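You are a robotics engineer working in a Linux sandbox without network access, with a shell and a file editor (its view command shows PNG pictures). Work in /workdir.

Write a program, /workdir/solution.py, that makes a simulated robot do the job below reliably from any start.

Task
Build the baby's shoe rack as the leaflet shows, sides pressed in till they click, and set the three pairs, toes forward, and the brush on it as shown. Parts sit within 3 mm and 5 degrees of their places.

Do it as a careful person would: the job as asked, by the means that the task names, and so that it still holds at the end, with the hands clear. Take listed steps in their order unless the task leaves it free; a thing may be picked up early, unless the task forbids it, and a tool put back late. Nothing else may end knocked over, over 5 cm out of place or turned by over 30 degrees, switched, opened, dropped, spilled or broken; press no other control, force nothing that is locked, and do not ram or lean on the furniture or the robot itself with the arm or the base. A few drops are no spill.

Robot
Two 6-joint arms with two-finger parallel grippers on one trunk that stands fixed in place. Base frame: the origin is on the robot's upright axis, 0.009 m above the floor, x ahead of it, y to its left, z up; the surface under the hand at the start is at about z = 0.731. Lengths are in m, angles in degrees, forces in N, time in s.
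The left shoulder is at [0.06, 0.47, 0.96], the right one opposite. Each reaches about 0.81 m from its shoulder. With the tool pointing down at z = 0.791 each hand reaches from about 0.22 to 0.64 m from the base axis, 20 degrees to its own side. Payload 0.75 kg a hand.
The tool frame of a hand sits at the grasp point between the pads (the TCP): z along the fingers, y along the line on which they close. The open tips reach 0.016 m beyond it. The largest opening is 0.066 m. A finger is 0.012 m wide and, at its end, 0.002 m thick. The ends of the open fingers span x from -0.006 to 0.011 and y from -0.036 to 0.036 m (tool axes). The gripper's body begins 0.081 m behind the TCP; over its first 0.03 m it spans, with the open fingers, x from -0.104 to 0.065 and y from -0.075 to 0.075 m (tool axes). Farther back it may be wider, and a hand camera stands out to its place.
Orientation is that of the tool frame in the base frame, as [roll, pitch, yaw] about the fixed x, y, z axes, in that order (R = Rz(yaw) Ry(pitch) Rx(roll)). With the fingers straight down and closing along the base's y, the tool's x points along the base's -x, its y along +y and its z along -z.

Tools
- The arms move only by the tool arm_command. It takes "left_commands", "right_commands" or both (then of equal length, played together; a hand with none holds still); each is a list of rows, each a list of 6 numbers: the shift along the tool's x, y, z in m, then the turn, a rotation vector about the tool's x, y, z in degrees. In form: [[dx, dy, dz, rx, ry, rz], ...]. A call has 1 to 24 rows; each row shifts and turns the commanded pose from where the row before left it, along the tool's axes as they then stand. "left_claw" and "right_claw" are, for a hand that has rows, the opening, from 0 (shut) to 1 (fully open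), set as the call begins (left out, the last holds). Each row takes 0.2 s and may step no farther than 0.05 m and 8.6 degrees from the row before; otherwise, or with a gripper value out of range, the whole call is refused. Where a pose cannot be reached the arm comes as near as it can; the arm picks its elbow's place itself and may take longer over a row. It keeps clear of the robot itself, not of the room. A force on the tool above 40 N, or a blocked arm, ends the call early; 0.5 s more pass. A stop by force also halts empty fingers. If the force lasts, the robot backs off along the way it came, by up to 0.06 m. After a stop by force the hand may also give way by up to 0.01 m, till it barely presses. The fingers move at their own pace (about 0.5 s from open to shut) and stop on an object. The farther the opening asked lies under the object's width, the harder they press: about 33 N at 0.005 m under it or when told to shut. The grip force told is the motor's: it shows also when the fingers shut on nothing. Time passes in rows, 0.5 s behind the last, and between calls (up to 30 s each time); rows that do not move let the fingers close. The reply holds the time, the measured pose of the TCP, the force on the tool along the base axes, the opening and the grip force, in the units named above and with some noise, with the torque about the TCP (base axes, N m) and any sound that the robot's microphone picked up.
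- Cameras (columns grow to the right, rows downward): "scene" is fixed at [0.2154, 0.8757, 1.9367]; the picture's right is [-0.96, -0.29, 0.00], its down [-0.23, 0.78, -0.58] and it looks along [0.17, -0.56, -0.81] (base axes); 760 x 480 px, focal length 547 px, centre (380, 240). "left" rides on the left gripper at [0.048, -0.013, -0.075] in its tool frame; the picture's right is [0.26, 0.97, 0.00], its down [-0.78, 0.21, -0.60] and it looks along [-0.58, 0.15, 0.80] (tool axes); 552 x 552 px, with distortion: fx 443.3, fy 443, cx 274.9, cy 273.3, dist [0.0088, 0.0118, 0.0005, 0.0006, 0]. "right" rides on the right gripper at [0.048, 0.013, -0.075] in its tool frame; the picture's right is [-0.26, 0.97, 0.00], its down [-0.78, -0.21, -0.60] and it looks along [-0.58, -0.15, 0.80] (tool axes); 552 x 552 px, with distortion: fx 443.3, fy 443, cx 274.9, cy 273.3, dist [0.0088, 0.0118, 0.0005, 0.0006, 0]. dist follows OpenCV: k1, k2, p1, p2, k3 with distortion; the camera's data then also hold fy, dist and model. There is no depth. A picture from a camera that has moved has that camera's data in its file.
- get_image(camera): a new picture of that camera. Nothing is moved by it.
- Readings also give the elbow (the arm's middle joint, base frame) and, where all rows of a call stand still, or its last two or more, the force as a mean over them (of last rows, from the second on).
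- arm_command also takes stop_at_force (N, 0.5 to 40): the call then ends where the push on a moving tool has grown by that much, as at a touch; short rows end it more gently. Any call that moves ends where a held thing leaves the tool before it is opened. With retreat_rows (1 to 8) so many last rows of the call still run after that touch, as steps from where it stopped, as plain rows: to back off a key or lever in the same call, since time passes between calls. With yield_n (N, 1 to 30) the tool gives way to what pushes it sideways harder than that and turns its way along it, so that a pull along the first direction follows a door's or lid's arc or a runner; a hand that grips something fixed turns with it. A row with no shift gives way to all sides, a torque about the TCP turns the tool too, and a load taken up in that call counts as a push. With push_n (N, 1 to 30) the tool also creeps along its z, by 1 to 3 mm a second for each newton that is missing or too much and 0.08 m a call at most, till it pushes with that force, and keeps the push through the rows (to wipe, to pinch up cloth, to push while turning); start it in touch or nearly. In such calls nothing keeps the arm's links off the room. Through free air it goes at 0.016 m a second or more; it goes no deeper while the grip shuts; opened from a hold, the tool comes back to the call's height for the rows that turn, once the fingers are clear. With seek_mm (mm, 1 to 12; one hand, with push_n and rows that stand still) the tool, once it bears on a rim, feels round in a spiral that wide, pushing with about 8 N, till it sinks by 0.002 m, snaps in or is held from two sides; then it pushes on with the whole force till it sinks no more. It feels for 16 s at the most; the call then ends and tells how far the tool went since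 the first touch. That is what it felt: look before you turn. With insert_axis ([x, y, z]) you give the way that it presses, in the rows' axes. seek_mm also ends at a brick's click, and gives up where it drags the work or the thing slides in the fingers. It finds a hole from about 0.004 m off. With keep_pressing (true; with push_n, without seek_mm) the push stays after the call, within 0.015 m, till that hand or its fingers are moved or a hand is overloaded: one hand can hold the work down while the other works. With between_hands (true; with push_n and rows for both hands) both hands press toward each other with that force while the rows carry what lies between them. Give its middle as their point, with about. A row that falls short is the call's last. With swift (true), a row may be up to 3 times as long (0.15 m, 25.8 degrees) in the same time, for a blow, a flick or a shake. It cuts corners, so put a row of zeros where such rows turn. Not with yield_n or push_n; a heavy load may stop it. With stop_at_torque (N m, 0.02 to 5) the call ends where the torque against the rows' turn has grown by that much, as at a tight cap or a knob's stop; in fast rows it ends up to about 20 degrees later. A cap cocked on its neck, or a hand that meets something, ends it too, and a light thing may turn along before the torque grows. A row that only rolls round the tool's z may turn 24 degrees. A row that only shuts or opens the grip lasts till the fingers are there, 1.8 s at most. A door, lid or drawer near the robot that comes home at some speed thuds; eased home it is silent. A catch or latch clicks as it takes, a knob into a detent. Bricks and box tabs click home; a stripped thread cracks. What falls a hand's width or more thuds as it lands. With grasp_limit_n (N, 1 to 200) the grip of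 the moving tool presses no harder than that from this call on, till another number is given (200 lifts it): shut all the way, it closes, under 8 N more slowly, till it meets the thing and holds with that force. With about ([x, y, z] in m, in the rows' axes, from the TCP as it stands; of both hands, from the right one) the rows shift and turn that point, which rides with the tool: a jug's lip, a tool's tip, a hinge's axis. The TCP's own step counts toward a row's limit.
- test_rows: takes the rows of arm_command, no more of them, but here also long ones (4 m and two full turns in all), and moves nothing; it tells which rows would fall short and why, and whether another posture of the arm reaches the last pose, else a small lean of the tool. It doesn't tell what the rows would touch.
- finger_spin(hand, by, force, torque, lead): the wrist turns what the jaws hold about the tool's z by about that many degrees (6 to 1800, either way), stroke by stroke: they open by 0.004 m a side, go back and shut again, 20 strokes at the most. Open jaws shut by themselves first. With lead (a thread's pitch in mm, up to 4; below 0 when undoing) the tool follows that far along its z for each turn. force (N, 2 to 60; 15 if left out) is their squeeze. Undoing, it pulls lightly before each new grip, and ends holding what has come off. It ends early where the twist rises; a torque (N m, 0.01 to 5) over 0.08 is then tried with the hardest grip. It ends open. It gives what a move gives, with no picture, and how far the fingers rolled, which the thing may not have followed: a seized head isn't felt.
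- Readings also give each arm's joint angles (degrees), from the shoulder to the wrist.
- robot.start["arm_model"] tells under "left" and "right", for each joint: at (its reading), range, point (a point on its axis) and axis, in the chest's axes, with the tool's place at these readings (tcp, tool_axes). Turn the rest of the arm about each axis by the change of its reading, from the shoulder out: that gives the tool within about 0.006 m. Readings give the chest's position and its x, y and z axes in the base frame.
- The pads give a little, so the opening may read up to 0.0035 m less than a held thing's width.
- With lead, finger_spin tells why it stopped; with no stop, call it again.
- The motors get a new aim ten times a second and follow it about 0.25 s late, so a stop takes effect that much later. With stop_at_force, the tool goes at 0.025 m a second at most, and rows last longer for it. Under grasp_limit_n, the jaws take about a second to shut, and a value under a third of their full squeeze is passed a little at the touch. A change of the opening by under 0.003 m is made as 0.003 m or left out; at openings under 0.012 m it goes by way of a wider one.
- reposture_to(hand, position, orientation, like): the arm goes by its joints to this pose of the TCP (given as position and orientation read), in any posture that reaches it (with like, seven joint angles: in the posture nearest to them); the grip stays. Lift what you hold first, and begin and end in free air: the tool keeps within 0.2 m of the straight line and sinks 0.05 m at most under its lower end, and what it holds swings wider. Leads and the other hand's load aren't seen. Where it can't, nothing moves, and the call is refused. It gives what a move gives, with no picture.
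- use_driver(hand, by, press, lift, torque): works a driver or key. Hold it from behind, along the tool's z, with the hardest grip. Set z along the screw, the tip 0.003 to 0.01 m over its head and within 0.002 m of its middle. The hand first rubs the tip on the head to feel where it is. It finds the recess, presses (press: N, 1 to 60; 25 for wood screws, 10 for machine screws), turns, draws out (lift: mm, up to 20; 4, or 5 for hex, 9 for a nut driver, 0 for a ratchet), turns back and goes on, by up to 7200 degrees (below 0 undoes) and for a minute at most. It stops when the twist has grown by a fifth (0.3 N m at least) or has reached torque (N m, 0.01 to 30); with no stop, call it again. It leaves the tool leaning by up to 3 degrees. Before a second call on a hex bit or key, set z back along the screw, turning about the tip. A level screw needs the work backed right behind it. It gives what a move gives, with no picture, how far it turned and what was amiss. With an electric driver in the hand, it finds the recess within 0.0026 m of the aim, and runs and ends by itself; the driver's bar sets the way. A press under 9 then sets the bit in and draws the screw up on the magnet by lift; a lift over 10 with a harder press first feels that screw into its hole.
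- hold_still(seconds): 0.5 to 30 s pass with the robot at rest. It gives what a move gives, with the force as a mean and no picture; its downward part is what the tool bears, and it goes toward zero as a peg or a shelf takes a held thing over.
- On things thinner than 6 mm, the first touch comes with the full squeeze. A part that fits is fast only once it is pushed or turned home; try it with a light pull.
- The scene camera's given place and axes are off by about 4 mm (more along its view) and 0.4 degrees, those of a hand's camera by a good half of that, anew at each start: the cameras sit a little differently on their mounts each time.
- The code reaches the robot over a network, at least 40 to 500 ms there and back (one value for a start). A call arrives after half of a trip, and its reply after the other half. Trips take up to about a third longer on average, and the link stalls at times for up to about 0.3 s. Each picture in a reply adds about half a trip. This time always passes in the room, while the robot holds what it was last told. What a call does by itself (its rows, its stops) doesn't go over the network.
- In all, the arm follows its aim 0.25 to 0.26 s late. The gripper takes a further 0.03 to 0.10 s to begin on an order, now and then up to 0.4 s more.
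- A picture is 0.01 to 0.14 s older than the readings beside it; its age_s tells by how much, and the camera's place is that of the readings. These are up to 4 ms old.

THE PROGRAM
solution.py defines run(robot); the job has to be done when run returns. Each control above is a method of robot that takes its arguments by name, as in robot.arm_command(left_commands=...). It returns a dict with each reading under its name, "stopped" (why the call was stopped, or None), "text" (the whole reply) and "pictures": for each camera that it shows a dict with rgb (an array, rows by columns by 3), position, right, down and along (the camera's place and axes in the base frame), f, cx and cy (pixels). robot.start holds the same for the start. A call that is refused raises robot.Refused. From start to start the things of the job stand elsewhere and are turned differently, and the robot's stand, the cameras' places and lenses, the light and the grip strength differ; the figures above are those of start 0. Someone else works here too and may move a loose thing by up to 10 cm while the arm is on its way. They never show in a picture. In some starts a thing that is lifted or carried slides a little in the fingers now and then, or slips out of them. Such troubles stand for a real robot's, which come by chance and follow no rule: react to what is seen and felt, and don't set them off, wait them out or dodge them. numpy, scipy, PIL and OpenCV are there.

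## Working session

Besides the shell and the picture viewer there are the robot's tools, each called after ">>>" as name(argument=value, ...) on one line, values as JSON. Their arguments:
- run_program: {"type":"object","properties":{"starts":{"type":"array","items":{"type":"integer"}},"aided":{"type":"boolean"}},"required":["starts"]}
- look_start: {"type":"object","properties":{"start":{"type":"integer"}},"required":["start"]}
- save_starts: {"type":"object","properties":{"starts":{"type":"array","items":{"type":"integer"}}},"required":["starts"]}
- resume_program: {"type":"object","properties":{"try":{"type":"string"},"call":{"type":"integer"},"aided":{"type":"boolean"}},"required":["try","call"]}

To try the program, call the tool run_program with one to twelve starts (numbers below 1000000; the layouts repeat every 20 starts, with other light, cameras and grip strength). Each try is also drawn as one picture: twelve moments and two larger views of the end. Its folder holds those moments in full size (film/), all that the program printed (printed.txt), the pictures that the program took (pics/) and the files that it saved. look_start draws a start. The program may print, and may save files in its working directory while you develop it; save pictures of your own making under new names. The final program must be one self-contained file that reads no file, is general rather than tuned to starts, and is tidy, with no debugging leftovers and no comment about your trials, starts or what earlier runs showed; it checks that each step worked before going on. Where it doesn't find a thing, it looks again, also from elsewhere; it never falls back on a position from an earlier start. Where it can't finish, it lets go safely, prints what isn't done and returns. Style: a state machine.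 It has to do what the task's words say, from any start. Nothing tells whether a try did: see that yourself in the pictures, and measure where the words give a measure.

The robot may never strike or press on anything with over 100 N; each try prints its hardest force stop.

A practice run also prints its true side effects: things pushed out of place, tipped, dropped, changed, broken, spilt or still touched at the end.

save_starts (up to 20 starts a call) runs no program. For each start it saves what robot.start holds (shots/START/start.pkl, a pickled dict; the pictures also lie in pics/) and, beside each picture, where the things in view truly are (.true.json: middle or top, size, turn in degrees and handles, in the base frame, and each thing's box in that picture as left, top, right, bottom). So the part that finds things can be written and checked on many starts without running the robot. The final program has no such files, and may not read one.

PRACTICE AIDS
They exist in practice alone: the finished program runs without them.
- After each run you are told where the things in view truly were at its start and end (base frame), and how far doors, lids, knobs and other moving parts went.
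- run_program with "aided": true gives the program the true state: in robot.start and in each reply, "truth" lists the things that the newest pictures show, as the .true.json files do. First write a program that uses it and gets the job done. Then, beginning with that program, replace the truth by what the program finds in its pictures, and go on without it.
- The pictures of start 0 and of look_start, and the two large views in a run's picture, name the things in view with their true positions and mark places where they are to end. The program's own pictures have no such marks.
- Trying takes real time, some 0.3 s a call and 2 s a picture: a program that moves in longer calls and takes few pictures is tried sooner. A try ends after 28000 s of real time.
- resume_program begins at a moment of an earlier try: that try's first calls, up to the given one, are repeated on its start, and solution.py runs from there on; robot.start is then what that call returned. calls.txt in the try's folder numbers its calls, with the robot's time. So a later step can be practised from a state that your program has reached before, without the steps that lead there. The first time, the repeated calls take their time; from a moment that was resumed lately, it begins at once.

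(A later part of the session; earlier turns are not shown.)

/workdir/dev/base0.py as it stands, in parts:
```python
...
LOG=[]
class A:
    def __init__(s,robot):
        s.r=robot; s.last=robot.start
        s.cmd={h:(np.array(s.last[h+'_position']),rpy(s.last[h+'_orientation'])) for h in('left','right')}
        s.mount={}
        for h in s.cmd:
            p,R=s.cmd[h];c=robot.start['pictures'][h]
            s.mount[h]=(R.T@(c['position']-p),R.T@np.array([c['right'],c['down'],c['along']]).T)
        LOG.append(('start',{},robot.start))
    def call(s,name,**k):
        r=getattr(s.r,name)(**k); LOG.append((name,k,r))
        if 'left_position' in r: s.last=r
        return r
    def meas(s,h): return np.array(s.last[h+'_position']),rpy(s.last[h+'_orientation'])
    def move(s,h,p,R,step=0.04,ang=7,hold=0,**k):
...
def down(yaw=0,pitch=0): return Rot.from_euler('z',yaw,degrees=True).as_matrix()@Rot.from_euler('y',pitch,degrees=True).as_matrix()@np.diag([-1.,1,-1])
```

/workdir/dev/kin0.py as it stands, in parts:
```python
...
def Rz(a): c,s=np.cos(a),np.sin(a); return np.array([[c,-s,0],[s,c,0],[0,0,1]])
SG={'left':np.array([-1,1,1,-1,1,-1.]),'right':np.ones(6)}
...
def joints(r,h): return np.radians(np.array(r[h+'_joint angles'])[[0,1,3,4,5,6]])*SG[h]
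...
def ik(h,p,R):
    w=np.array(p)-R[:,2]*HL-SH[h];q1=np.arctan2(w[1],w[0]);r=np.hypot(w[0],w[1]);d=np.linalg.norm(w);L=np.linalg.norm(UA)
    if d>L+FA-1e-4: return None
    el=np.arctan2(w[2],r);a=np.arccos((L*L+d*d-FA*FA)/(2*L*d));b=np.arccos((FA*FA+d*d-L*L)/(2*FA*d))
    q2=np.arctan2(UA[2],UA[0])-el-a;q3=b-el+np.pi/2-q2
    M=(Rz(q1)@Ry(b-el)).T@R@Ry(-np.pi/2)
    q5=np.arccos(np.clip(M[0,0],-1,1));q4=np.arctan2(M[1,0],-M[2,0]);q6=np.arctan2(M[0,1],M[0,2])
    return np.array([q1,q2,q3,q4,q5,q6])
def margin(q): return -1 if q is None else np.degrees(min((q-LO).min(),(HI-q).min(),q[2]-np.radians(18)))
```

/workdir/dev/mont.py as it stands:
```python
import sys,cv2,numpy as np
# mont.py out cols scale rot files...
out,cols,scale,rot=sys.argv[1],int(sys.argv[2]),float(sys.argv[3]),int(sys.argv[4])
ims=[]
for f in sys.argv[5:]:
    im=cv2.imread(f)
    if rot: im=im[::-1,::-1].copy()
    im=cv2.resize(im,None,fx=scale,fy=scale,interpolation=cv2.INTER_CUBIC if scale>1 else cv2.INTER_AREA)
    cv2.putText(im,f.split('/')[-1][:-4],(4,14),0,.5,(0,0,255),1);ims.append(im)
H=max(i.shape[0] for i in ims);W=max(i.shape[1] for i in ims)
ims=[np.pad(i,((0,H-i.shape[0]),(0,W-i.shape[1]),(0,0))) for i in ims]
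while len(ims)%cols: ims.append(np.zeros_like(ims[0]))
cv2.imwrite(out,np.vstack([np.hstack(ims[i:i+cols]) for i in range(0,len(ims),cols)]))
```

```bash
cd /workdir; cat > dev/e2.py <<'E'
def look(a,h,cp,tg,rolls=None,zmin=0.79):
    cp=np.array(cp,float);z=np.array(tg)-cp;z/=np.linalg.norm(z)
    x0=np.cross([0.3,0.01,1],z);x0/=np.linalg.norm(x0);y0=np.cross(z,x0)
    t,Rm=a.mount[h];best=None
    for ro in (range(-180,180,10) if rolls is None else rolls):
        R=Rot.from_matrix(np.array([x0,y0,z]).T@Rz(np.radians(ro))@Rm.T).as_matrix();p=cp-R@t
        q=ik(h,p,R)
        if margin(q)<2 or p[2]<zmin or (p-0.12*R[:,2]-0.1*R[:,0])[2]<zmin+.02: continue
        c=abs(q[3])+0.5*abs(q[5])
        if best is None or c<best[0]: best=(c,p,R,q)
    if best is None: print('no view',h,cp,tg);return
    _,p,R,q=best
    like=list(map(float,np.insert(np.degrees(q*SG[h]),2,0)))
    try:
        r=a.call('reposture_to',hand=h,position=list(map(float,p)),orientation=list(map(float,Rot.from_matrix(R).as_euler('xyz',degrees=True))),like=like)
    except a.r.Refused as e:
        print('refused',e);return
    a.cmd[h]=(p,R);pm,Rm=a.meas(h)
    print(len(LOG),h,p.round(3),((pm-p)*1000).round(1),np.degrees(joints(r,h)-q).round(1),r['t'],r['stopped'])
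    return a.call('get_image',camera=h)
def run(robot):
    a=A(robot)
    try:
        a.move('right',[0.3,-0.45,1.05],down())
        a.move('left',[0.3,0.55,1.05],down())
        for i in range(3): a.move('left',[0.3,0.55,1.05],down())
        for i in range(8): a.move('left',[0.3+0.001*(i+1),0.55,1.05],down())
        for i in range(8): a.move('left',[0.308-0.001*(i+1),0.55,1.05],down())
        for i in range(6): a.move('left',[0.3,0.55+0.001*(i+1),1.05],down())
        for i in range(6): a.move('left',[0.3,0.556-0.001*(i+1),1.05],down())
        a.call('get_image',camera='scene')
        look(a,'left',[0.39,0.115,1.12],[0.39,0.115,0.74])
        look(a,'left',[0.28,0.22,0.9],[0.28,0.22,0.74])
        look(a,'left',[0.50,0.215,0.9],[0.50,0.215,0.74])
        look(a,'left',[0.45,0.13,0.89],[0.50,0.215,0.74])
        look(a,'left',[0.42,0.215,0.88],[0.52,0.215,0.74])
        look(a,'left',[0.39,0.25,0.93],[0.39,-0.05,0.78])
        look(a,'left',[0.45,0.12,0.86],[0.45,-0.05,0.80])
        look(a,'left',[0.33,0.13,0.86],[0.33,-0.05,0.78])
        look(a,'left',[0.39,0.25,0.98],[0.39,0.2,0.78])
        look(a,'left',[0.42,0.5,0.88],[0.55,0.5,0.74])
        look(a,'left',[0.48,0.2,0.88],[0.58,0.22,0.74])
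        look(a,'left',[0.45,0.4,1.1],[0.45,0.4,0.74])
        a.move('left',[0.3,0.55,1.05],down())
        look(a,'right',[0.39,-0.1,1.08],[0.39,-0.08,0.74])
        look(a,'right',[0.46,-0.08,0.97],[0.46,-0.08,0.74])
        look(a,'right',[0.30,-0.08,0.96],[0.30,-0.08,0.74])
        look(a,'right',[0.17,-0.08,0.9],[0.30,-0.08,0.75])
        look(a,'right',[0.39,-0.38,0.93],[0.39,-0.1,0.78])
        for c in [(0.293,-0.204),(0.386,-0.382),(0.413,-0.251),(0.501,-0.386),(0.587,-0.361),(0.547,-0.2)]:
            look(a,'right',[*c,0.95],[*c,0.74])
        look(a,'right',[0.42,-0.47,0.87],[0.501,-0.386,0.745])
        look(a,'right',[0.26,-0.42,0.87],[0.386,-0.382,0.745])
        look(a,'right',[0.29,-0.34,0.87],[0.293,-0.204,0.745])
        a.move('right',[0.45,-0.25,1.0],down(30,-30))
        t=np.array([0.755,0.04,0.795])
        look(a,'right',[0.58,-0.06,0.96],t,zmin=0.85)
        look(a,'right',[0.61,-0.03,0.93],t,zmin=0.83)
        look(a,'right',[0.63,-0.02,0.91],t,zmin=0.81)
        a.move('right',[0.45,-0.25,1.0],down(30,-30))
    finally:
        pickle.dump(LOG,open('log.pkl','wb'))
E
cat dev/base0.py dev/kin0.py dev/e2.py > solution.py
```

```text
(no output)
```

>>> run_program(starts=[0], aided=true)

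```text
start 0: the program ran to its end; ended at 104 s after 91 calls; force stops 0; side effects: none; picture: runs/004_start0/film.png
truly, at the start (base frame, m): rack plinth middle [0.389, 0.115, 0.739], turned -92.0 degrees; rack slat middle [0.304, 0.421, 0.739], turned -96.0 degrees; rack slat middle [0.343, 0.398, 0.739], turned -94.0 degrees; rack slat middle [0.424, 0.385, 0.739], turned -93.0 degrees; heel rail middle [0.385, 0.395, 0.747], turned -94.0 degrees; rack slat middle [0.461, 0.385, 0.739], turned -93.0 degrees; rack slat middle [0.502, 0.401, 0.739], turned -93.0 degrees; rack slat middle [0.602, 0.113, 0.739], turned 107.0 degrees; heel rail middle [0.558, 0.384, 0.747], turned -96.0 degrees; pram shoe middle [0.587, -0.361, 0.745], turned 11.0 degrees; pram shoe middle [0.647, -0.098, 0.745], turned -31.0 degrees; pram shoe middle [0.293, -0.204, 0.745], turned 88.0 degrees; pram shoe middle [0.386, -0.382, 0.745], turned -161.0 degrees; pram shoe middle [0.413, -0.251, 0.745], turned -174.0 degrees; pram shoe middle [0.547, -0.2, 0.745], turned 96.0 degrees; small shoe brush middle [0.501, -0.386, 0.744], turned 141.0 degrees
truly, at the end (base frame, m): rack plinth middle [0.389, 0.115, 0.739], turned -92.0 degrees; rack slat middle [0.304, 0.421, 0.739], turned -96.0 degrees; rack slat middle [0.343, 0.398, 0.739], turned -94.0 degrees; rack slat middle [0.424, 0.385, 0.739], turned -93.0 degrees; heel rail middle [0.385, 0.395, 0.747], turned -94.0 degrees; rack slat middle [0.461, 0.385, 0.739], turned -93.0 degrees; rack slat middle [0.502, 0.401, 0.739], turned -93.0 degrees; rack slat middle [0.602, 0.113, 0.739], turned 107.0 degrees; heel rail middle [0.558, 0.384, 0.747], turned -96.0 degrees; pram shoe middle [0.587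, -0.361, 0.745], turned 11.0 degrees; pram shoe middle [0.647, -0.098, 0.745], turned -31.0 degrees; pram shoe middle [0.293, -0.204, 0.745], turned 88.0 degrees; pram shoe middle [0.386, -0.382, 0.745], turned -161.0 degrees; pram shoe middle [0.413, -0.251, 0.745], turned -174.0 degrees; pram shoe middle [0.547, -0.2, 0.745], turned 96.0 degrees; small shoe brush middle [0.501, -0.386, 0.744], turned 141.0 degrees
.468 0.215 0.805] [ -5.8   1.1 -16.3] [-0.2  2.2 -0.5 -0.2  0.6 -0.3] 45.7 None
46 left [0.388 0.173 0.887] [ -2.7  -0.1 -14. ] [-0.4  1.8 -0.1  0.6 -0.1 -0.6] 48.2 None
48 left [0.447 0.038 0.827] [ -3.1   5.3 -11.5] [ 0.2  0.5  1.1  0.3 -0.2  0.6] 50.3 None
50 left [0.331 0.051 0.82 ] [ -2.2   4.1 -15.2] [ 0.2  1.8  0.  -0.4  0.1 -0.2] 52.7 None
52 left [0.387 0.232 0.893] [-4.5  0.7 -7.2] [-0.2  0.5  1.  -0.1 -0.4  0.5] 55.5 None
54 left [0.477 0.5   0.812] [ -4.9  -1.7 -11.2] [-0.2  1.5  0.1  0.1  0.1  0.3] 57.8 None
56 left [0.527 0.21  0.806] [-6.7  2.  -9.9] [-0.1  0.5  1.1 -0.3 -0.1  0.3] 60.0 None
58 left [0.445 0.4   1.011] [ -0.7  -0.3 -16. ] [-0.2  1.8  1.   0.4 -0.4 -0.4] 62.4 None
left cmd [0.3  0.55 1.05] err [ 1.3 -1.7 -3.7] [-0.4  1.   0.1] None 64.7 [] [1.0, 0.8, 1.2]
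61 right [ 0.383 -0.094  0.992] [ 0.4 -2.4 -9.7] [-0.1  0.3  1.6 -0.6 -0.6 -0.5] 67.3 None
63 right [ 0.455 -0.076  0.881] [-1.4 -2.2 -7.2] [ 0.   0.7  0.  -0.5  0.3 -0.7] 69.0 None
65 right [ 0.296 -0.085  0.871] [ -1.4  -2.2 -17.8] [ 0.1  2.2 -0.1 -0.1 -0.2  0.3] 71.2 None
67 right [ 0.223 -0.082  0.829] [ -0.   -4.6 -12.9] [-0.3  1.8  0.   0.3  0.  -0.3] 73.4 None
69 right [ 0.384 -0.303  0.886] [-1.5 -0.7 -9. ] [ 0.1  1.2  0.  -0.5 -0.4  0.5] 76.1 None
71 right [ 0.288 -0.208  0.861] [-3.  -3.9 -5.2] [-0.2  0.5  0.8  0.3 -0.2 -0.7] 78.2 None
73 right [ 0.379 -0.383  0.861] [-2.3  0.  -9.6] [ 0.1  1.7 -0.2 -0.1  0.1 -0. ] 80.2 None
75 right [ 0.407 -0.254  0.861] [-4.4 -2.4 -6.4] [-0.1  0.4  1.   0.2 -0.2  0.4] 81.9 None
77 right [ 0.494 -0.386  0.861] [-3.3 -3.7 -7.8] [-0.2  0.5  0.9 -0.5 -0.3 -0.3] 83.7 None
79 right [ 0.584 -0.355  0.861] [ -4.8   0.7 -10.4] [ 0.2  0.9  0.6 -0.4  0.3 -0.3] 85.7 None
81 right [ 0.543 -0.195  0.861] [ -7.2   3.6 -10.6] [ 0.7  0.6  1.  -0.2  0.1 -0.4] 87.3 None
83 right [ 0.459 -0.43   0.801] [ -4.5   1.8 -10.7] [ 0.4  1.6 -0.1 -0.1  0.1  0.8] 90.2 None
85 right [ 0.317 -0.403  0.804] [-1.5 -2.  -4.3] [-0.3  1.1 -0.2  0.1  0.3 -0.4] 92.2 None
87 right [ 0.294 -0.279  0.806] [ 0.2 -1.8 -0.9] [-0.3  0.1 -0.  -1.   0.2  1.5] 94.4 None
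right cmd [ 0.45 -0.25  1.  ] err [ -5.8  -0.3 -10.5] [-0.73  1.08  0.95] None 98.3 [] [-2.1, -0.4, -1.5]
90 right [ 0.637 -0.02   0.905] [ -5.8   0.7 -17.8] [ 0.3  0.8  0.8 -0.9  0.4  0.1] 100.6 None
no view right [ 0.61 -0.03  0.93] [0.755 0.04  0.795]
no view right [ 0.63 -0.02  0.91] [0.755 0.04  0.795]
right cmd [ 0.45 -0.25  1.  ] err [  1.2  -2.7 -12.9] [-0.38  1.74 -0.71] None 104.3 [] [2.7, 0.6, -0.1]
```

```bash
cd /workdir; cat runs/004_start0/printed.txt | head -34 | cut -c1-100; ls runs/004_start0/pics/*.png | xargs -n1 basename | tr '\n' ' '
```

```text
right cmd [ 0.3  -0.45  1.05] err [ 1.1  1.3 -0.9] [ 0.7 -0.2 -0.1] None 2.7 [] [1.8, -0.2, 1.5]
left cmd [0.3  0.55 1.05] err [ 1.2 -1.1 -3.1] [-0.5  0.3  0.2] None 4.6 [] [0.8, 0.8, -0.2]
left cmd [0.3  0.55 1.05] err [ 1.1 -1.2 -3.1] [-0.5  0.3  0.1] None 5.6 [] [1.1, 0.5, -0.3]
left cmd [0.3  0.55 1.05] err [ 1.1 -1.2 -3.1] [-0.5  0.3  0.1] None 6.5 [] [0.5, 0.7, -0.1]
left cmd [0.3  0.55 1.05] err [ 1.1 -1.2 -3.1] [-0.6  0.3  0.1] None 7.5 [] [0.9, 0.0, 0.2]
left cmd [0.301 0.55  1.05 ] err [ 0.  -1.3 -3.1] [-0.6  0.4  0.1] None 8.5 [] [1.0, -1.2, -1.5]
left cmd [0.302 0.55  1.05 ] err [-1.  -1.3 -3. ] [-0.6  0.4  0.1] None 9.4 [] [-1.7, -0.5, -0.8]
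left cmd [0.303 0.55  1.05 ] err [-2.  -1.3 -3. ] [-0.6  0.4  0.1] None 10.3 [] [-1.2, -0.6, -1.2]
left cmd [0.304 0.55  1.05 ] err [-3.  -1.3 -3. ] [-0.6  0.4  0.1] None 11.3 [] [-1.8, -0.5, -0.5]
left cmd [0.305 0.55  1.05 ] err [-2.1 -0.5 -2.2] [-0.5  0.3  0.1] None 12.2 [] [-1.3, -1.5, -0.9]
left cmd [0.306 0.55  1.05 ] err [-3.1 -0.5 -2.2] [-0.5  0.3  0.1] None 13.2 [] [-1.4, -0.6, -1.9]
left cmd [0.307 0.55  1.05 ] err [-3.3 -0.4 -2.3] [-0.6  0.4  0.1] None 14.1 [] [-1.4, 0.2, -1.2]
left cmd [0.308 0.55  1.05 ] err [-3.6 -0.1 -2.5] [-0.6  0.4  0.1] None 15.1 [] [-1.7, 0.4, -2.0]
left cmd [0.307 0.55  1.05 ] err [-2.6 -0.1 -2.5] [-0.6  0.4  0.1] None 16.0 [] [-1.5, 0.0, -1.2]
left cmd [0.306 0.55  1.05 ] err [-1.6 -0.1 -2.5] [-0.6  0.4  0.1] None 16.9 [] [-1.8, 0.7, -0.2]
left cmd [0.305 0.55  1.05 ] err [-0.6 -0.1 -2.6] [-0.6  0.4  0.1] None 17.9 [] [1.0, 1.0, -0.1]
left cmd [0.304 0.55  1.05 ] err [ 0.4 -0.1 -2.6] [-0.6  0.4  0.1] None 18.9 [] [0.4, 0.7, -0.4]
left cmd [0.303 0.55  1.05 ] err [ 1.2  0.  -1.7] [-0.5  0.2  0.1] None 19.9 [] [0.7, 0.5, 0.0]
left cmd [0.302 0.55  1.05 ] err [ 2.  -0.1 -0.9] [-0.4 -0.   0.1] None 20.8 [] [1.6, 0.5, 1.1]
left cmd [0.301 0.55  1.05 ] err [ 1.9 -0.8 -0.6] [-0.4 -0.   0.1] None 21.8 [] [1.8, 0.4, 1.0]
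left cmd [0.3  0.55 1.05] err [ 2.2 -0.7 -0.5] [-0.5  0.2  0.1] None 22.7 [] [1.5, -0.7, 0.4]
left cmd [0.3   0.551 1.05 ] err [ 2.  -0.9 -0.6] [-0.5  0.2  0. ] None 23.7 [] [1.2, -0.2, 0.7]
left cmd [0.3   0.552 1.05 ] err [ 1.6 -1.3 -0.8] [-0.5  0.2  0. ] None 24.6 [] [1.6, 0.4, 1.3]
left cmd [0.3   0.553 1.05 ] err [ 1.5 -1.7 -0.6] [-0.5  0.2  0. ] None 25.6 [] [0.9, -0.2, 1.1]
left cmd [0.3   0.554 1.05 ] err [ 1.2 -1.8 -0.6] [-0.5  0.1  0. ] None 26.5 [] [0.5, 0.9, 0.9]
left cmd [0.3   0.555 1.05 ] err [ 1.  -1.9 -0.7] [-0.5  0.1  0. ] None 27.4 [] [1.1, 0.0, 0.5]
left cmd [0.3   0.556 1.05 ] err [ 0.5 -1.9 -0.6] [-0.5  0.1  0. ] None 28.4 [] [0.1, 0.1, 0.1]
left cmd [0.3   0.555 1.05 ] err [ 0.5 -0.9 -0.6] [-0.5  0.1  0. ] None 29.3 [] [1.3, 0.2, 1.1]
left cmd [0.3   0.554 1.05 ] err [ 0.5  0.1 -0.6] [-0.5  0.1  0. ] None 30.3 [] [0.6, -0.3, 0.1]
left cmd [0.3   0.553 1.05 ] err [ 0.6  0.7 -0.6] [-0.5  0.1  0. ] None 31.3 [] [2.1, 0.4, 1.0]
left cmd [0.3   0.552 1.05 ] err [ 0.8  1.6 -0.7] [-0.5  0.1 -0.1] None 32.2 [] [1.2, 1.0, 1.0]
left cmd [0.3   0.551 1.05 ] err [ 1.3  0.8 -0.8] [-0.5  0.1 -0.1] None 33.2 [] [1.9, 1.9, -0.1]
left cmd [0.3  0.55 1.05] err [ 1.3  1.1 -0.7] [-0.5  0.1 -0.1] None 34.3 [] [1.2, 1.1, 0.2]
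36 left [0.386 0.114 1.031] [-0.4  1.2 -9. ] [ 0.   0.3  1.3  0.3 -0.3  0.6] 36.9 None
000_left.png 000_right.png 000_scene.png 040_scene.png 042_left.png 044_left.png 047_left.png 049_left.png 052_left.png 054_left.png 056_left.png 059_left.png 061_left.png 064_left.png 066_left.png 068_left.png 072_right.png 074_right.png 077_right.png 079_right.png 081_right.png 084_right.png 086_right.png 089_right.png 091_right.png 093_right.png 096_right.png 098_right.png 100_right.png 103_right.png 107_right.png 
```

```bash
cd /workdir; P=runs/004_start0/pics; python3 dev/mont.py pics/m.png 3 1 0 $P/0{42,44,47,49,52,54,56,59,64}_left.png;  python3 dev/mont.py pics/m2.png 3 1 0 $P/0{72,74,77,79,81,89,91,98}_right.png $P/107_right.png
```

```text
(no output)
```

View /workdir/pics/m.png

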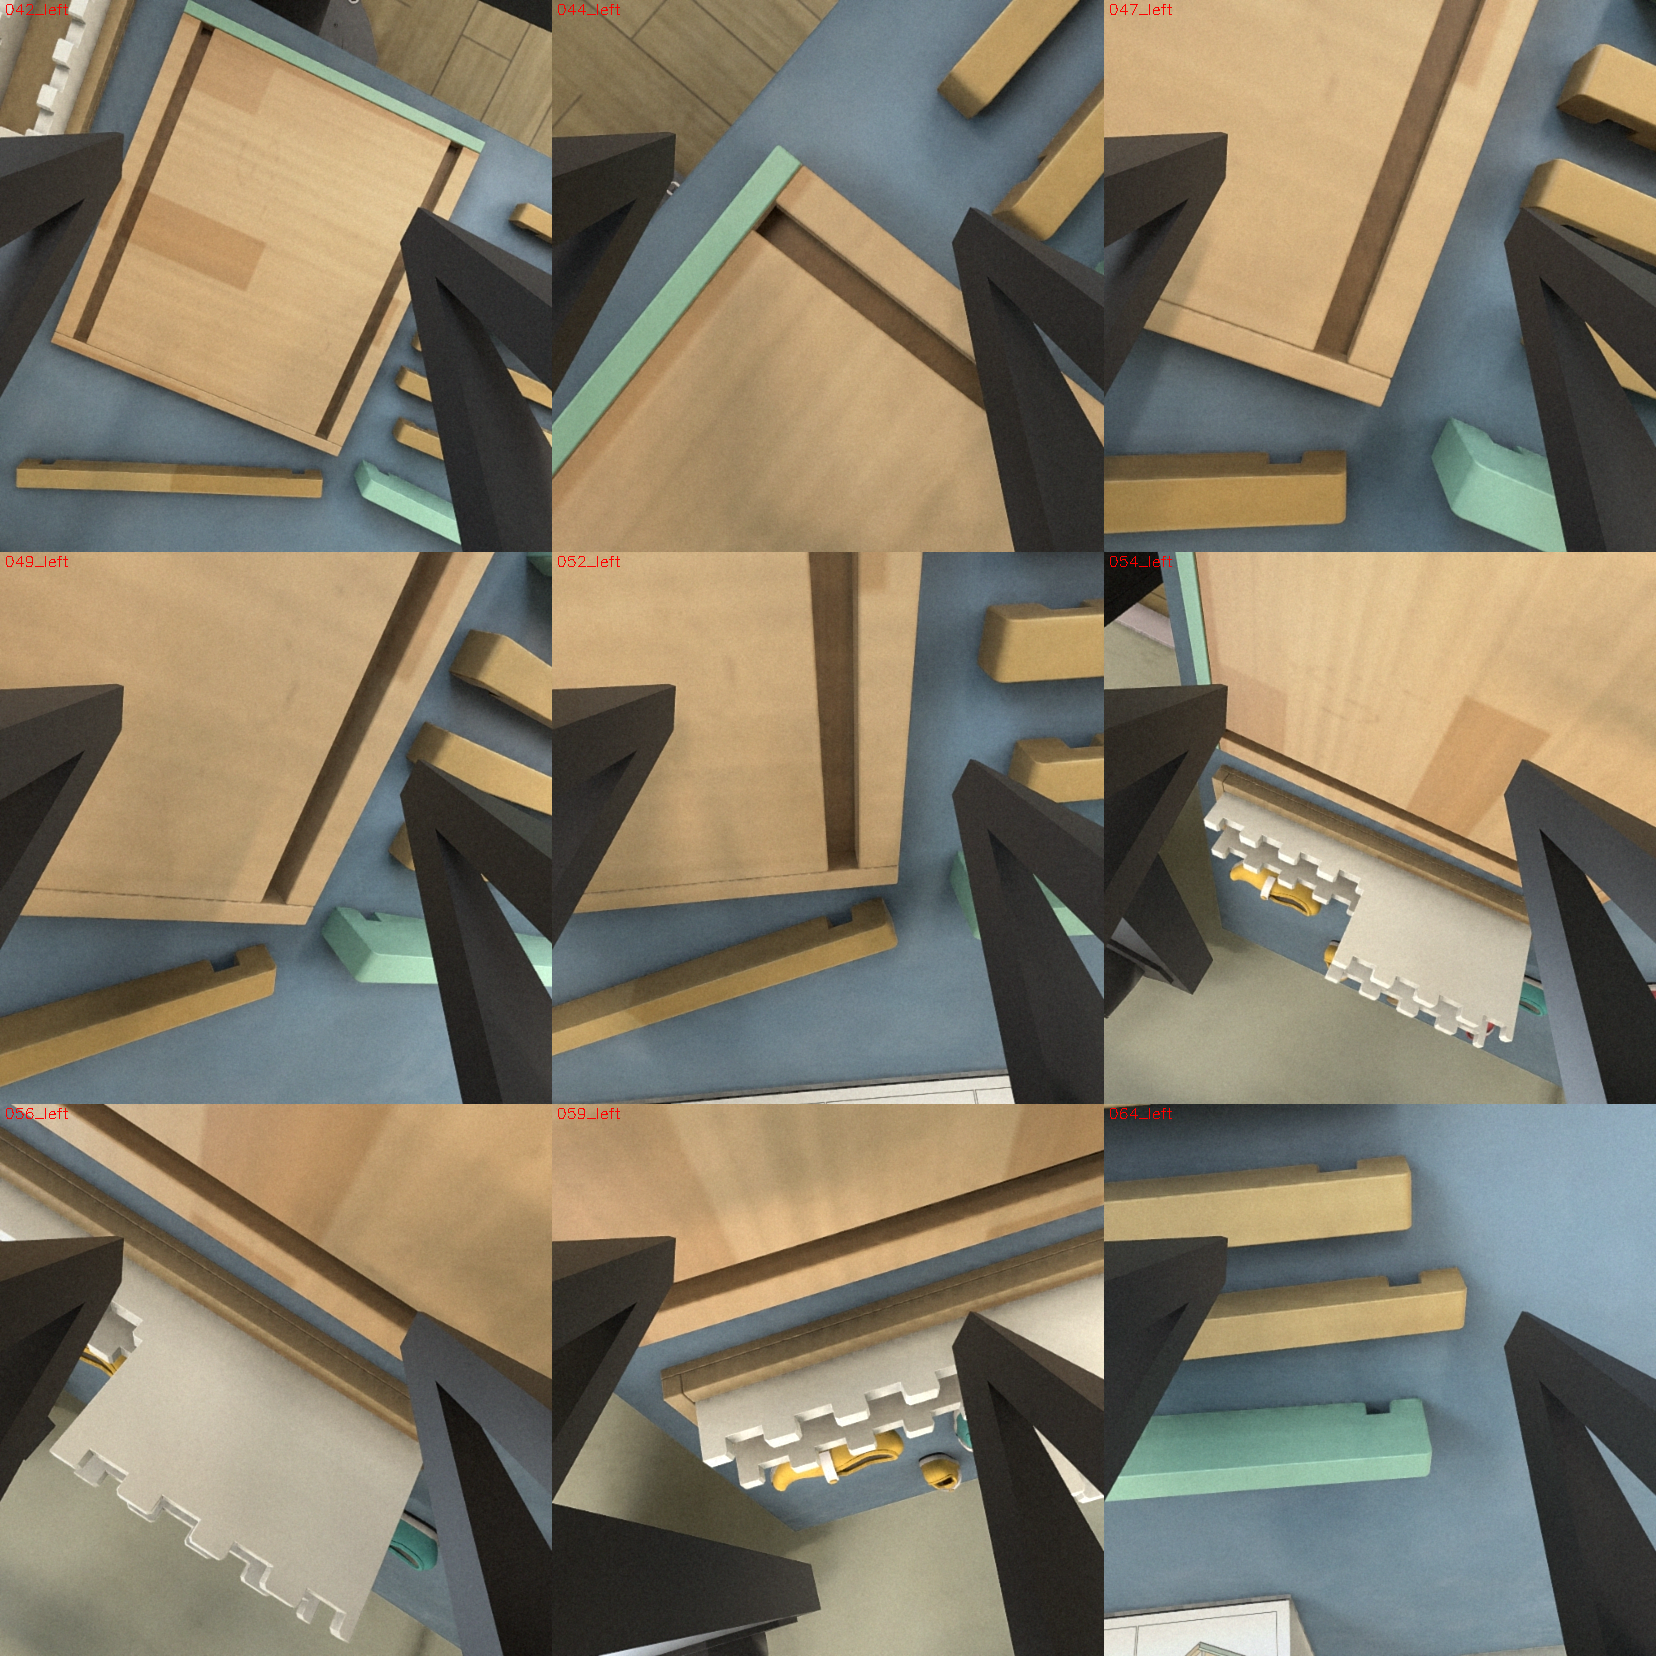

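View /workdir/pics/m2.png

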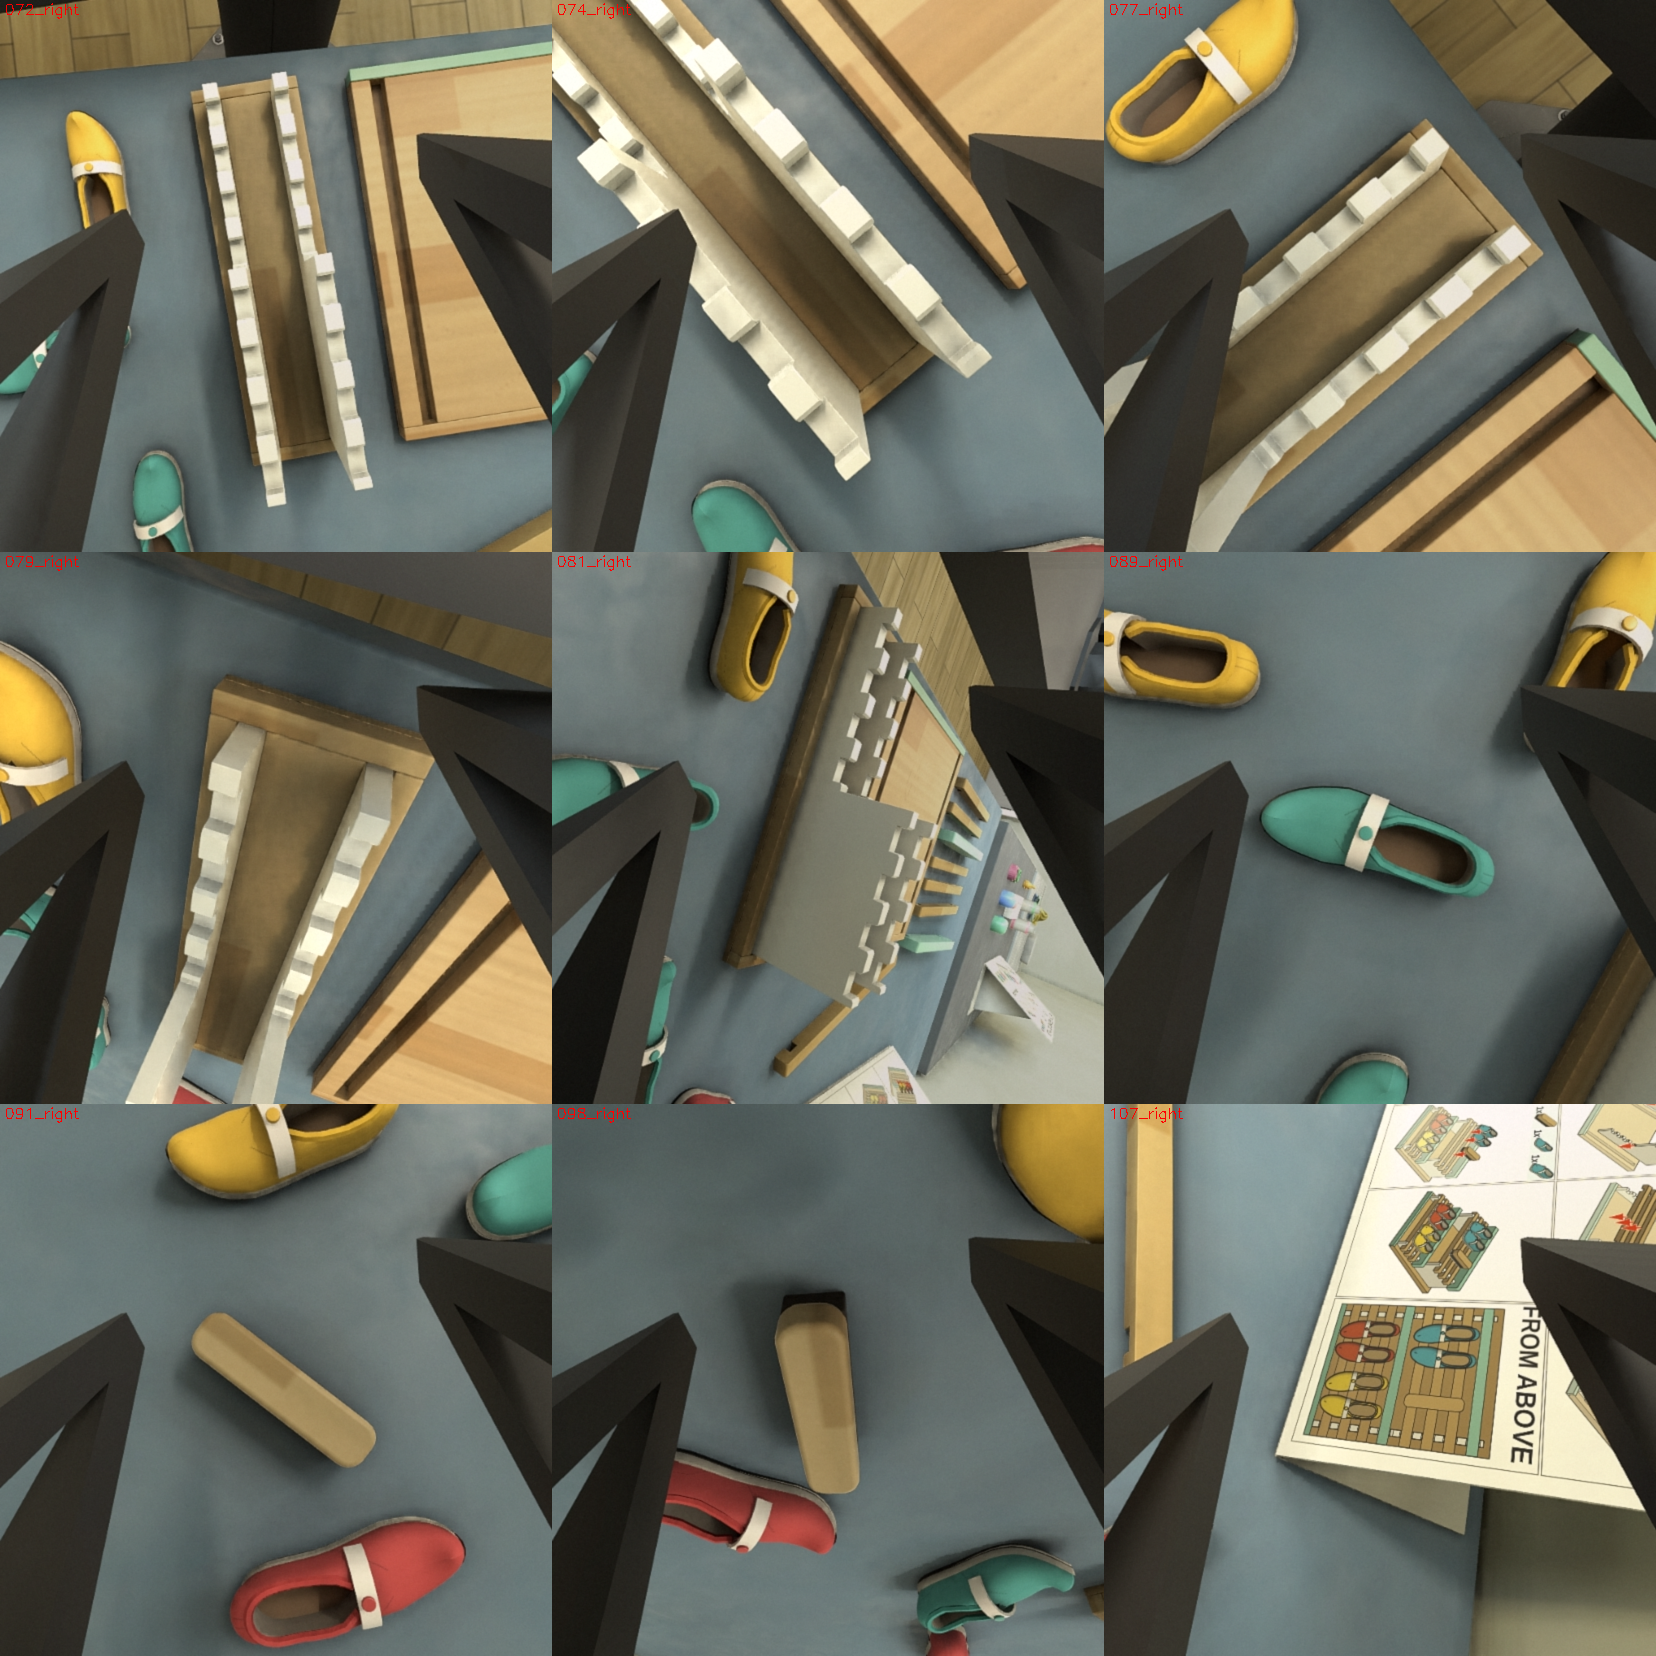

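```bash
cd /workdir; cat > dev/crop.py <<'E'
import sys,cv2,numpy as np
# crop.py out file x0 y0 x1 y1 scale
im=cv2.imread(sys.argv[2]);x0,y0,x1,y1,s=map(int,sys.argv[3:8])
cv2.imwrite(sys.argv[1],cv2.resize(im[y0:y1,x0:x1],None,fx=s,fy=s,interpolation=cv2.INTER_CUBIC))
E
python3 dev/crop.py pics/m.png runs/004_start0/pics/107_right.png 190 190 410 365 5
python3 - <<'E'
# where does the leaflet's lower right corner stand in each start: warp scene pictures to the table plane
import pickle,cv2,numpy as np,json
tiles=[]
for s in range(20):
    d=pickle.load(open(f'/workdir/shots/{s}/start.pkl','rb'));c=d['pictures']['scene']
    z=json.load(open(f'/workdir/shots/{s}/pics/000_scene.true.json'))['things'][0]['foot_top_z'][0]
    v,u=np.mgrid[0:260,0:400];P=np.stack([0.1+(260-v)/300,(215-u)/300,np.full(u.shape,z)],-1)-c['position']
    w=P@c['along'];im=cv2.remap(c['rgb'][:,:,::-1],(P@c['right']/w*c['f']+380).astype('f4'),(P@c['down']/w*c['f']+240).astype('f4'),1)
    for y in(.47,-.47): cv2.circle(im,(int(215-y*300),272),180,(0,255,255))
    cv2.putText(im,str(s),(5,20),0,.7,(0,0,255),2);tiles.append(im)
cv2.imwrite('/workdir/pics/lay2.png',np.vstack([np.hstack(tiles[4*k:4*k+4]) for k in range(5)]))
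E
```

```text
(no output)
```

View /workdir/pics/m.png

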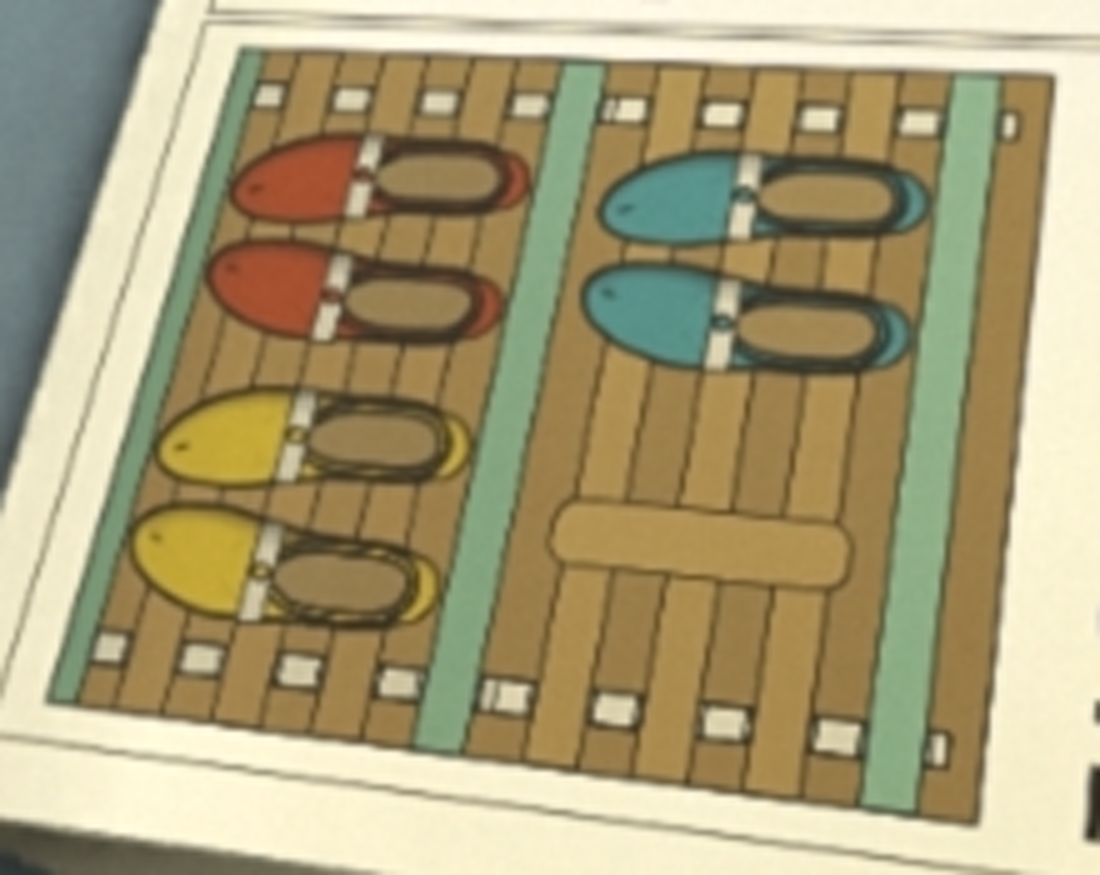

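View /workdir/pics/lay2.png

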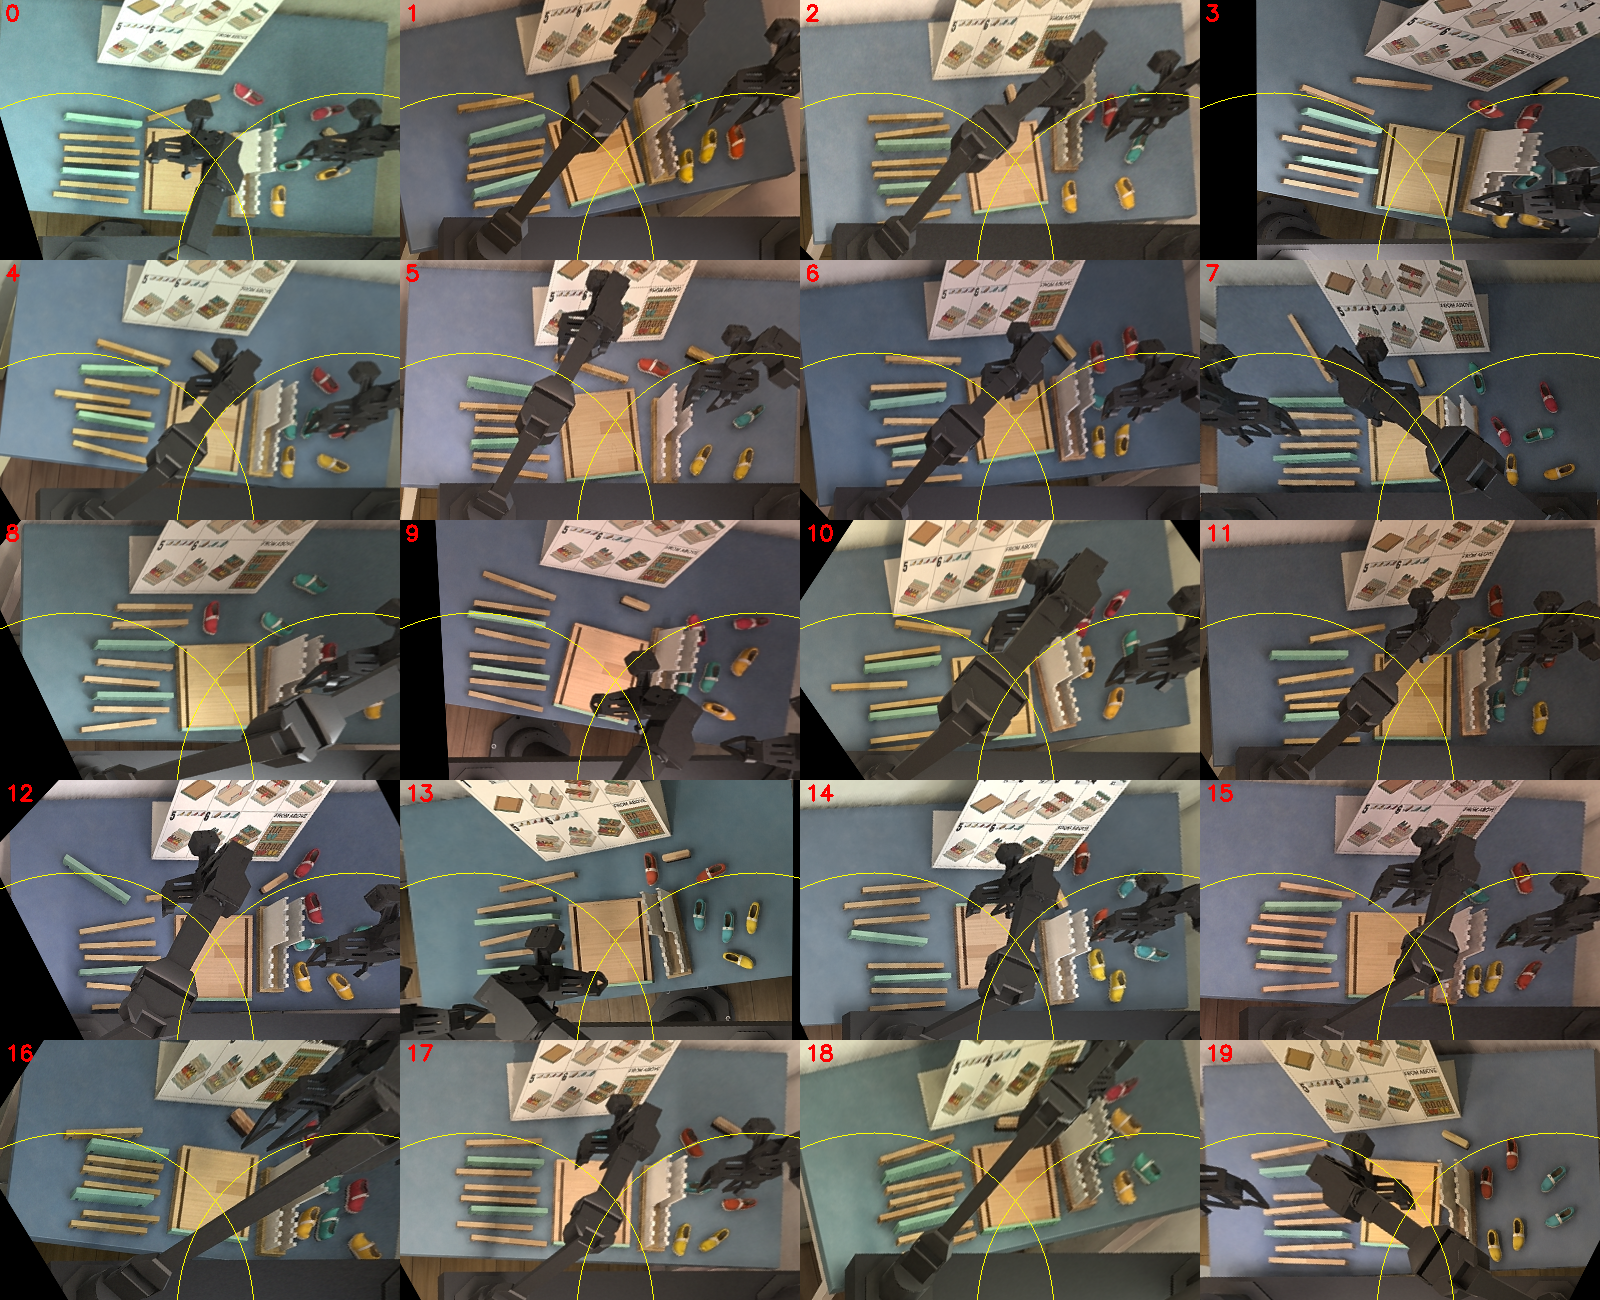

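```bash
cd /workdir; python3 - <<'E'
s=open('dev/e2.py').read()
s=s[:s.index('def run')]
open('dev/look0.py','w').write(s)
open('dev/e3.py','w').write('''
def run(robot):
    a=A(robot)
    try:
        a.move('right',[0.3,-0.45,1.05],down())
        a.move('left',[0.3,0.55,1.05],down())
        a.call('get_image',camera='scene')
        pl=robot.start['truth']
        pl=(pl['things'] if isinstance(pl,dict) else pl)[0]
        c=np.array(pl['centre']);yaw=np.radians((pl['yaw']%180)-90)
        t=c+Rz(yaw)@np.array([0.33,-0.14,0.055])
        a.move('right',[0.45,-0.25,1.0],down(30,-30))
        for d in (0.26,0.2,0.165):
            look(a,'right',t+d*np.array([-0.72,-0.2,0.66]),t,zmin=0.82)
        a.move('right',[0.40,-0.25,1.0],down(30,-30))
        if abs(c[0]-0.364)<0.002:
            a.move('left',[0.33,0.13,0.93],down(0))
            look(a,'right',[0.33,-0.22,1.02],[0.33,0.13,1.02],zmin=0.88)
            a.move('left',[0.33,0.13,0.93],down(-90));a.call('get_image',camera='right')
            a.move('left',[0.33,0.13,0.93],down(-90),left_claw=0.4,hold=3);a.call('get_image',camera='right')
            a.move('left',[0.33,0.13,0.93],down(-180),left_claw=0.,hold=3);a.call('get_image',camera='right')
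            a.move('left',[0.3,0.45,0.93],down(0))
            look(a,'right',[0.40,-0.2,0.95],[0.1,0.3,0.85],zmin=0.88)
    finally:
        pickle.dump(LOG,open('log.pkl','wb'))
''')
E
cat dev/base0.py dev/kin0.py dev/look0.py dev/e3.py > solution.py; python3 -c "
import pickle
L=pickle.load(open('/workdir/runs/004_start0/log.pkl','rb'))
print(type(L[0][2]['truth']), str(L[0][2]['truth'])[:300])
for i in (47,62,64): print([(t['name'],t['centre'],t.get('size'),t['yaw'],t.get('foot_top_z'),t.get('box')) for t in L[i][2]['truth'] if 'slat' not in t['name'] and 'shoe' not in t['name']])
"
```

```text
<class 'list'> [{'name': 'rack plinth', 'centre': [0.389, 0.115, 0.739], 'size': [0.25, 0.28, 0.016], 'yaw': -92.0, 'tilt': 0, 'foot_top_z': [0.731, 0.747]}, {'name': 'rack slat', 'centre': [0.304, 0.421, 0.739], 'size': [0.25, 0.016, 0.016], 'yaw': -96.0, 'tilt': 0, 'foot_top_z': [0.731, 0.747]}, {'name': 'rack s
[('rack plinth', [0.389, 0.115, 0.739], [0.25, 0.28, 0.016], -92.0, [0.731, 0.747], None), ('heel rail', [0.385, 0.395, 0.747], [0.25, 0.016, 0.032], -94.0, [0.731, 0.763], None), ('heel rail', [0.558, 0.384, 0.747], [0.25, 0.016, 0.032], -96.0, [0.731, 0.763], None)]
[('rack plinth', [0.389, 0.115, 0.739], [0.25, 0.28, 0.016], -92.0, [0.731, 0.747], None), ('heel rail', [0.385, 0.395, 0.747], [0.25, 0.016, 0.032], -94.0, [0.731, 0.763], None), ('heel rail', [0.558, 0.384, 0.747], [0.25, 0.016, 0.032], -96.0, [0.731, 0.763], None)]
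[('rack plinth', [0.389, 0.115, 0.739], [0.25, 0.28, 0.016], -92.0, [0.731, 0.747], None), ('heel rail', [0.385, 0.395, 0.747], [0.25, 0.016, 0.032], -94.0, [0.731, 0.763], None), ('heel rail', [0.558, 0.384, 0.747], [0.25, 0.016, 0.032], -96.0, [0.731, 0.763], None)]
```

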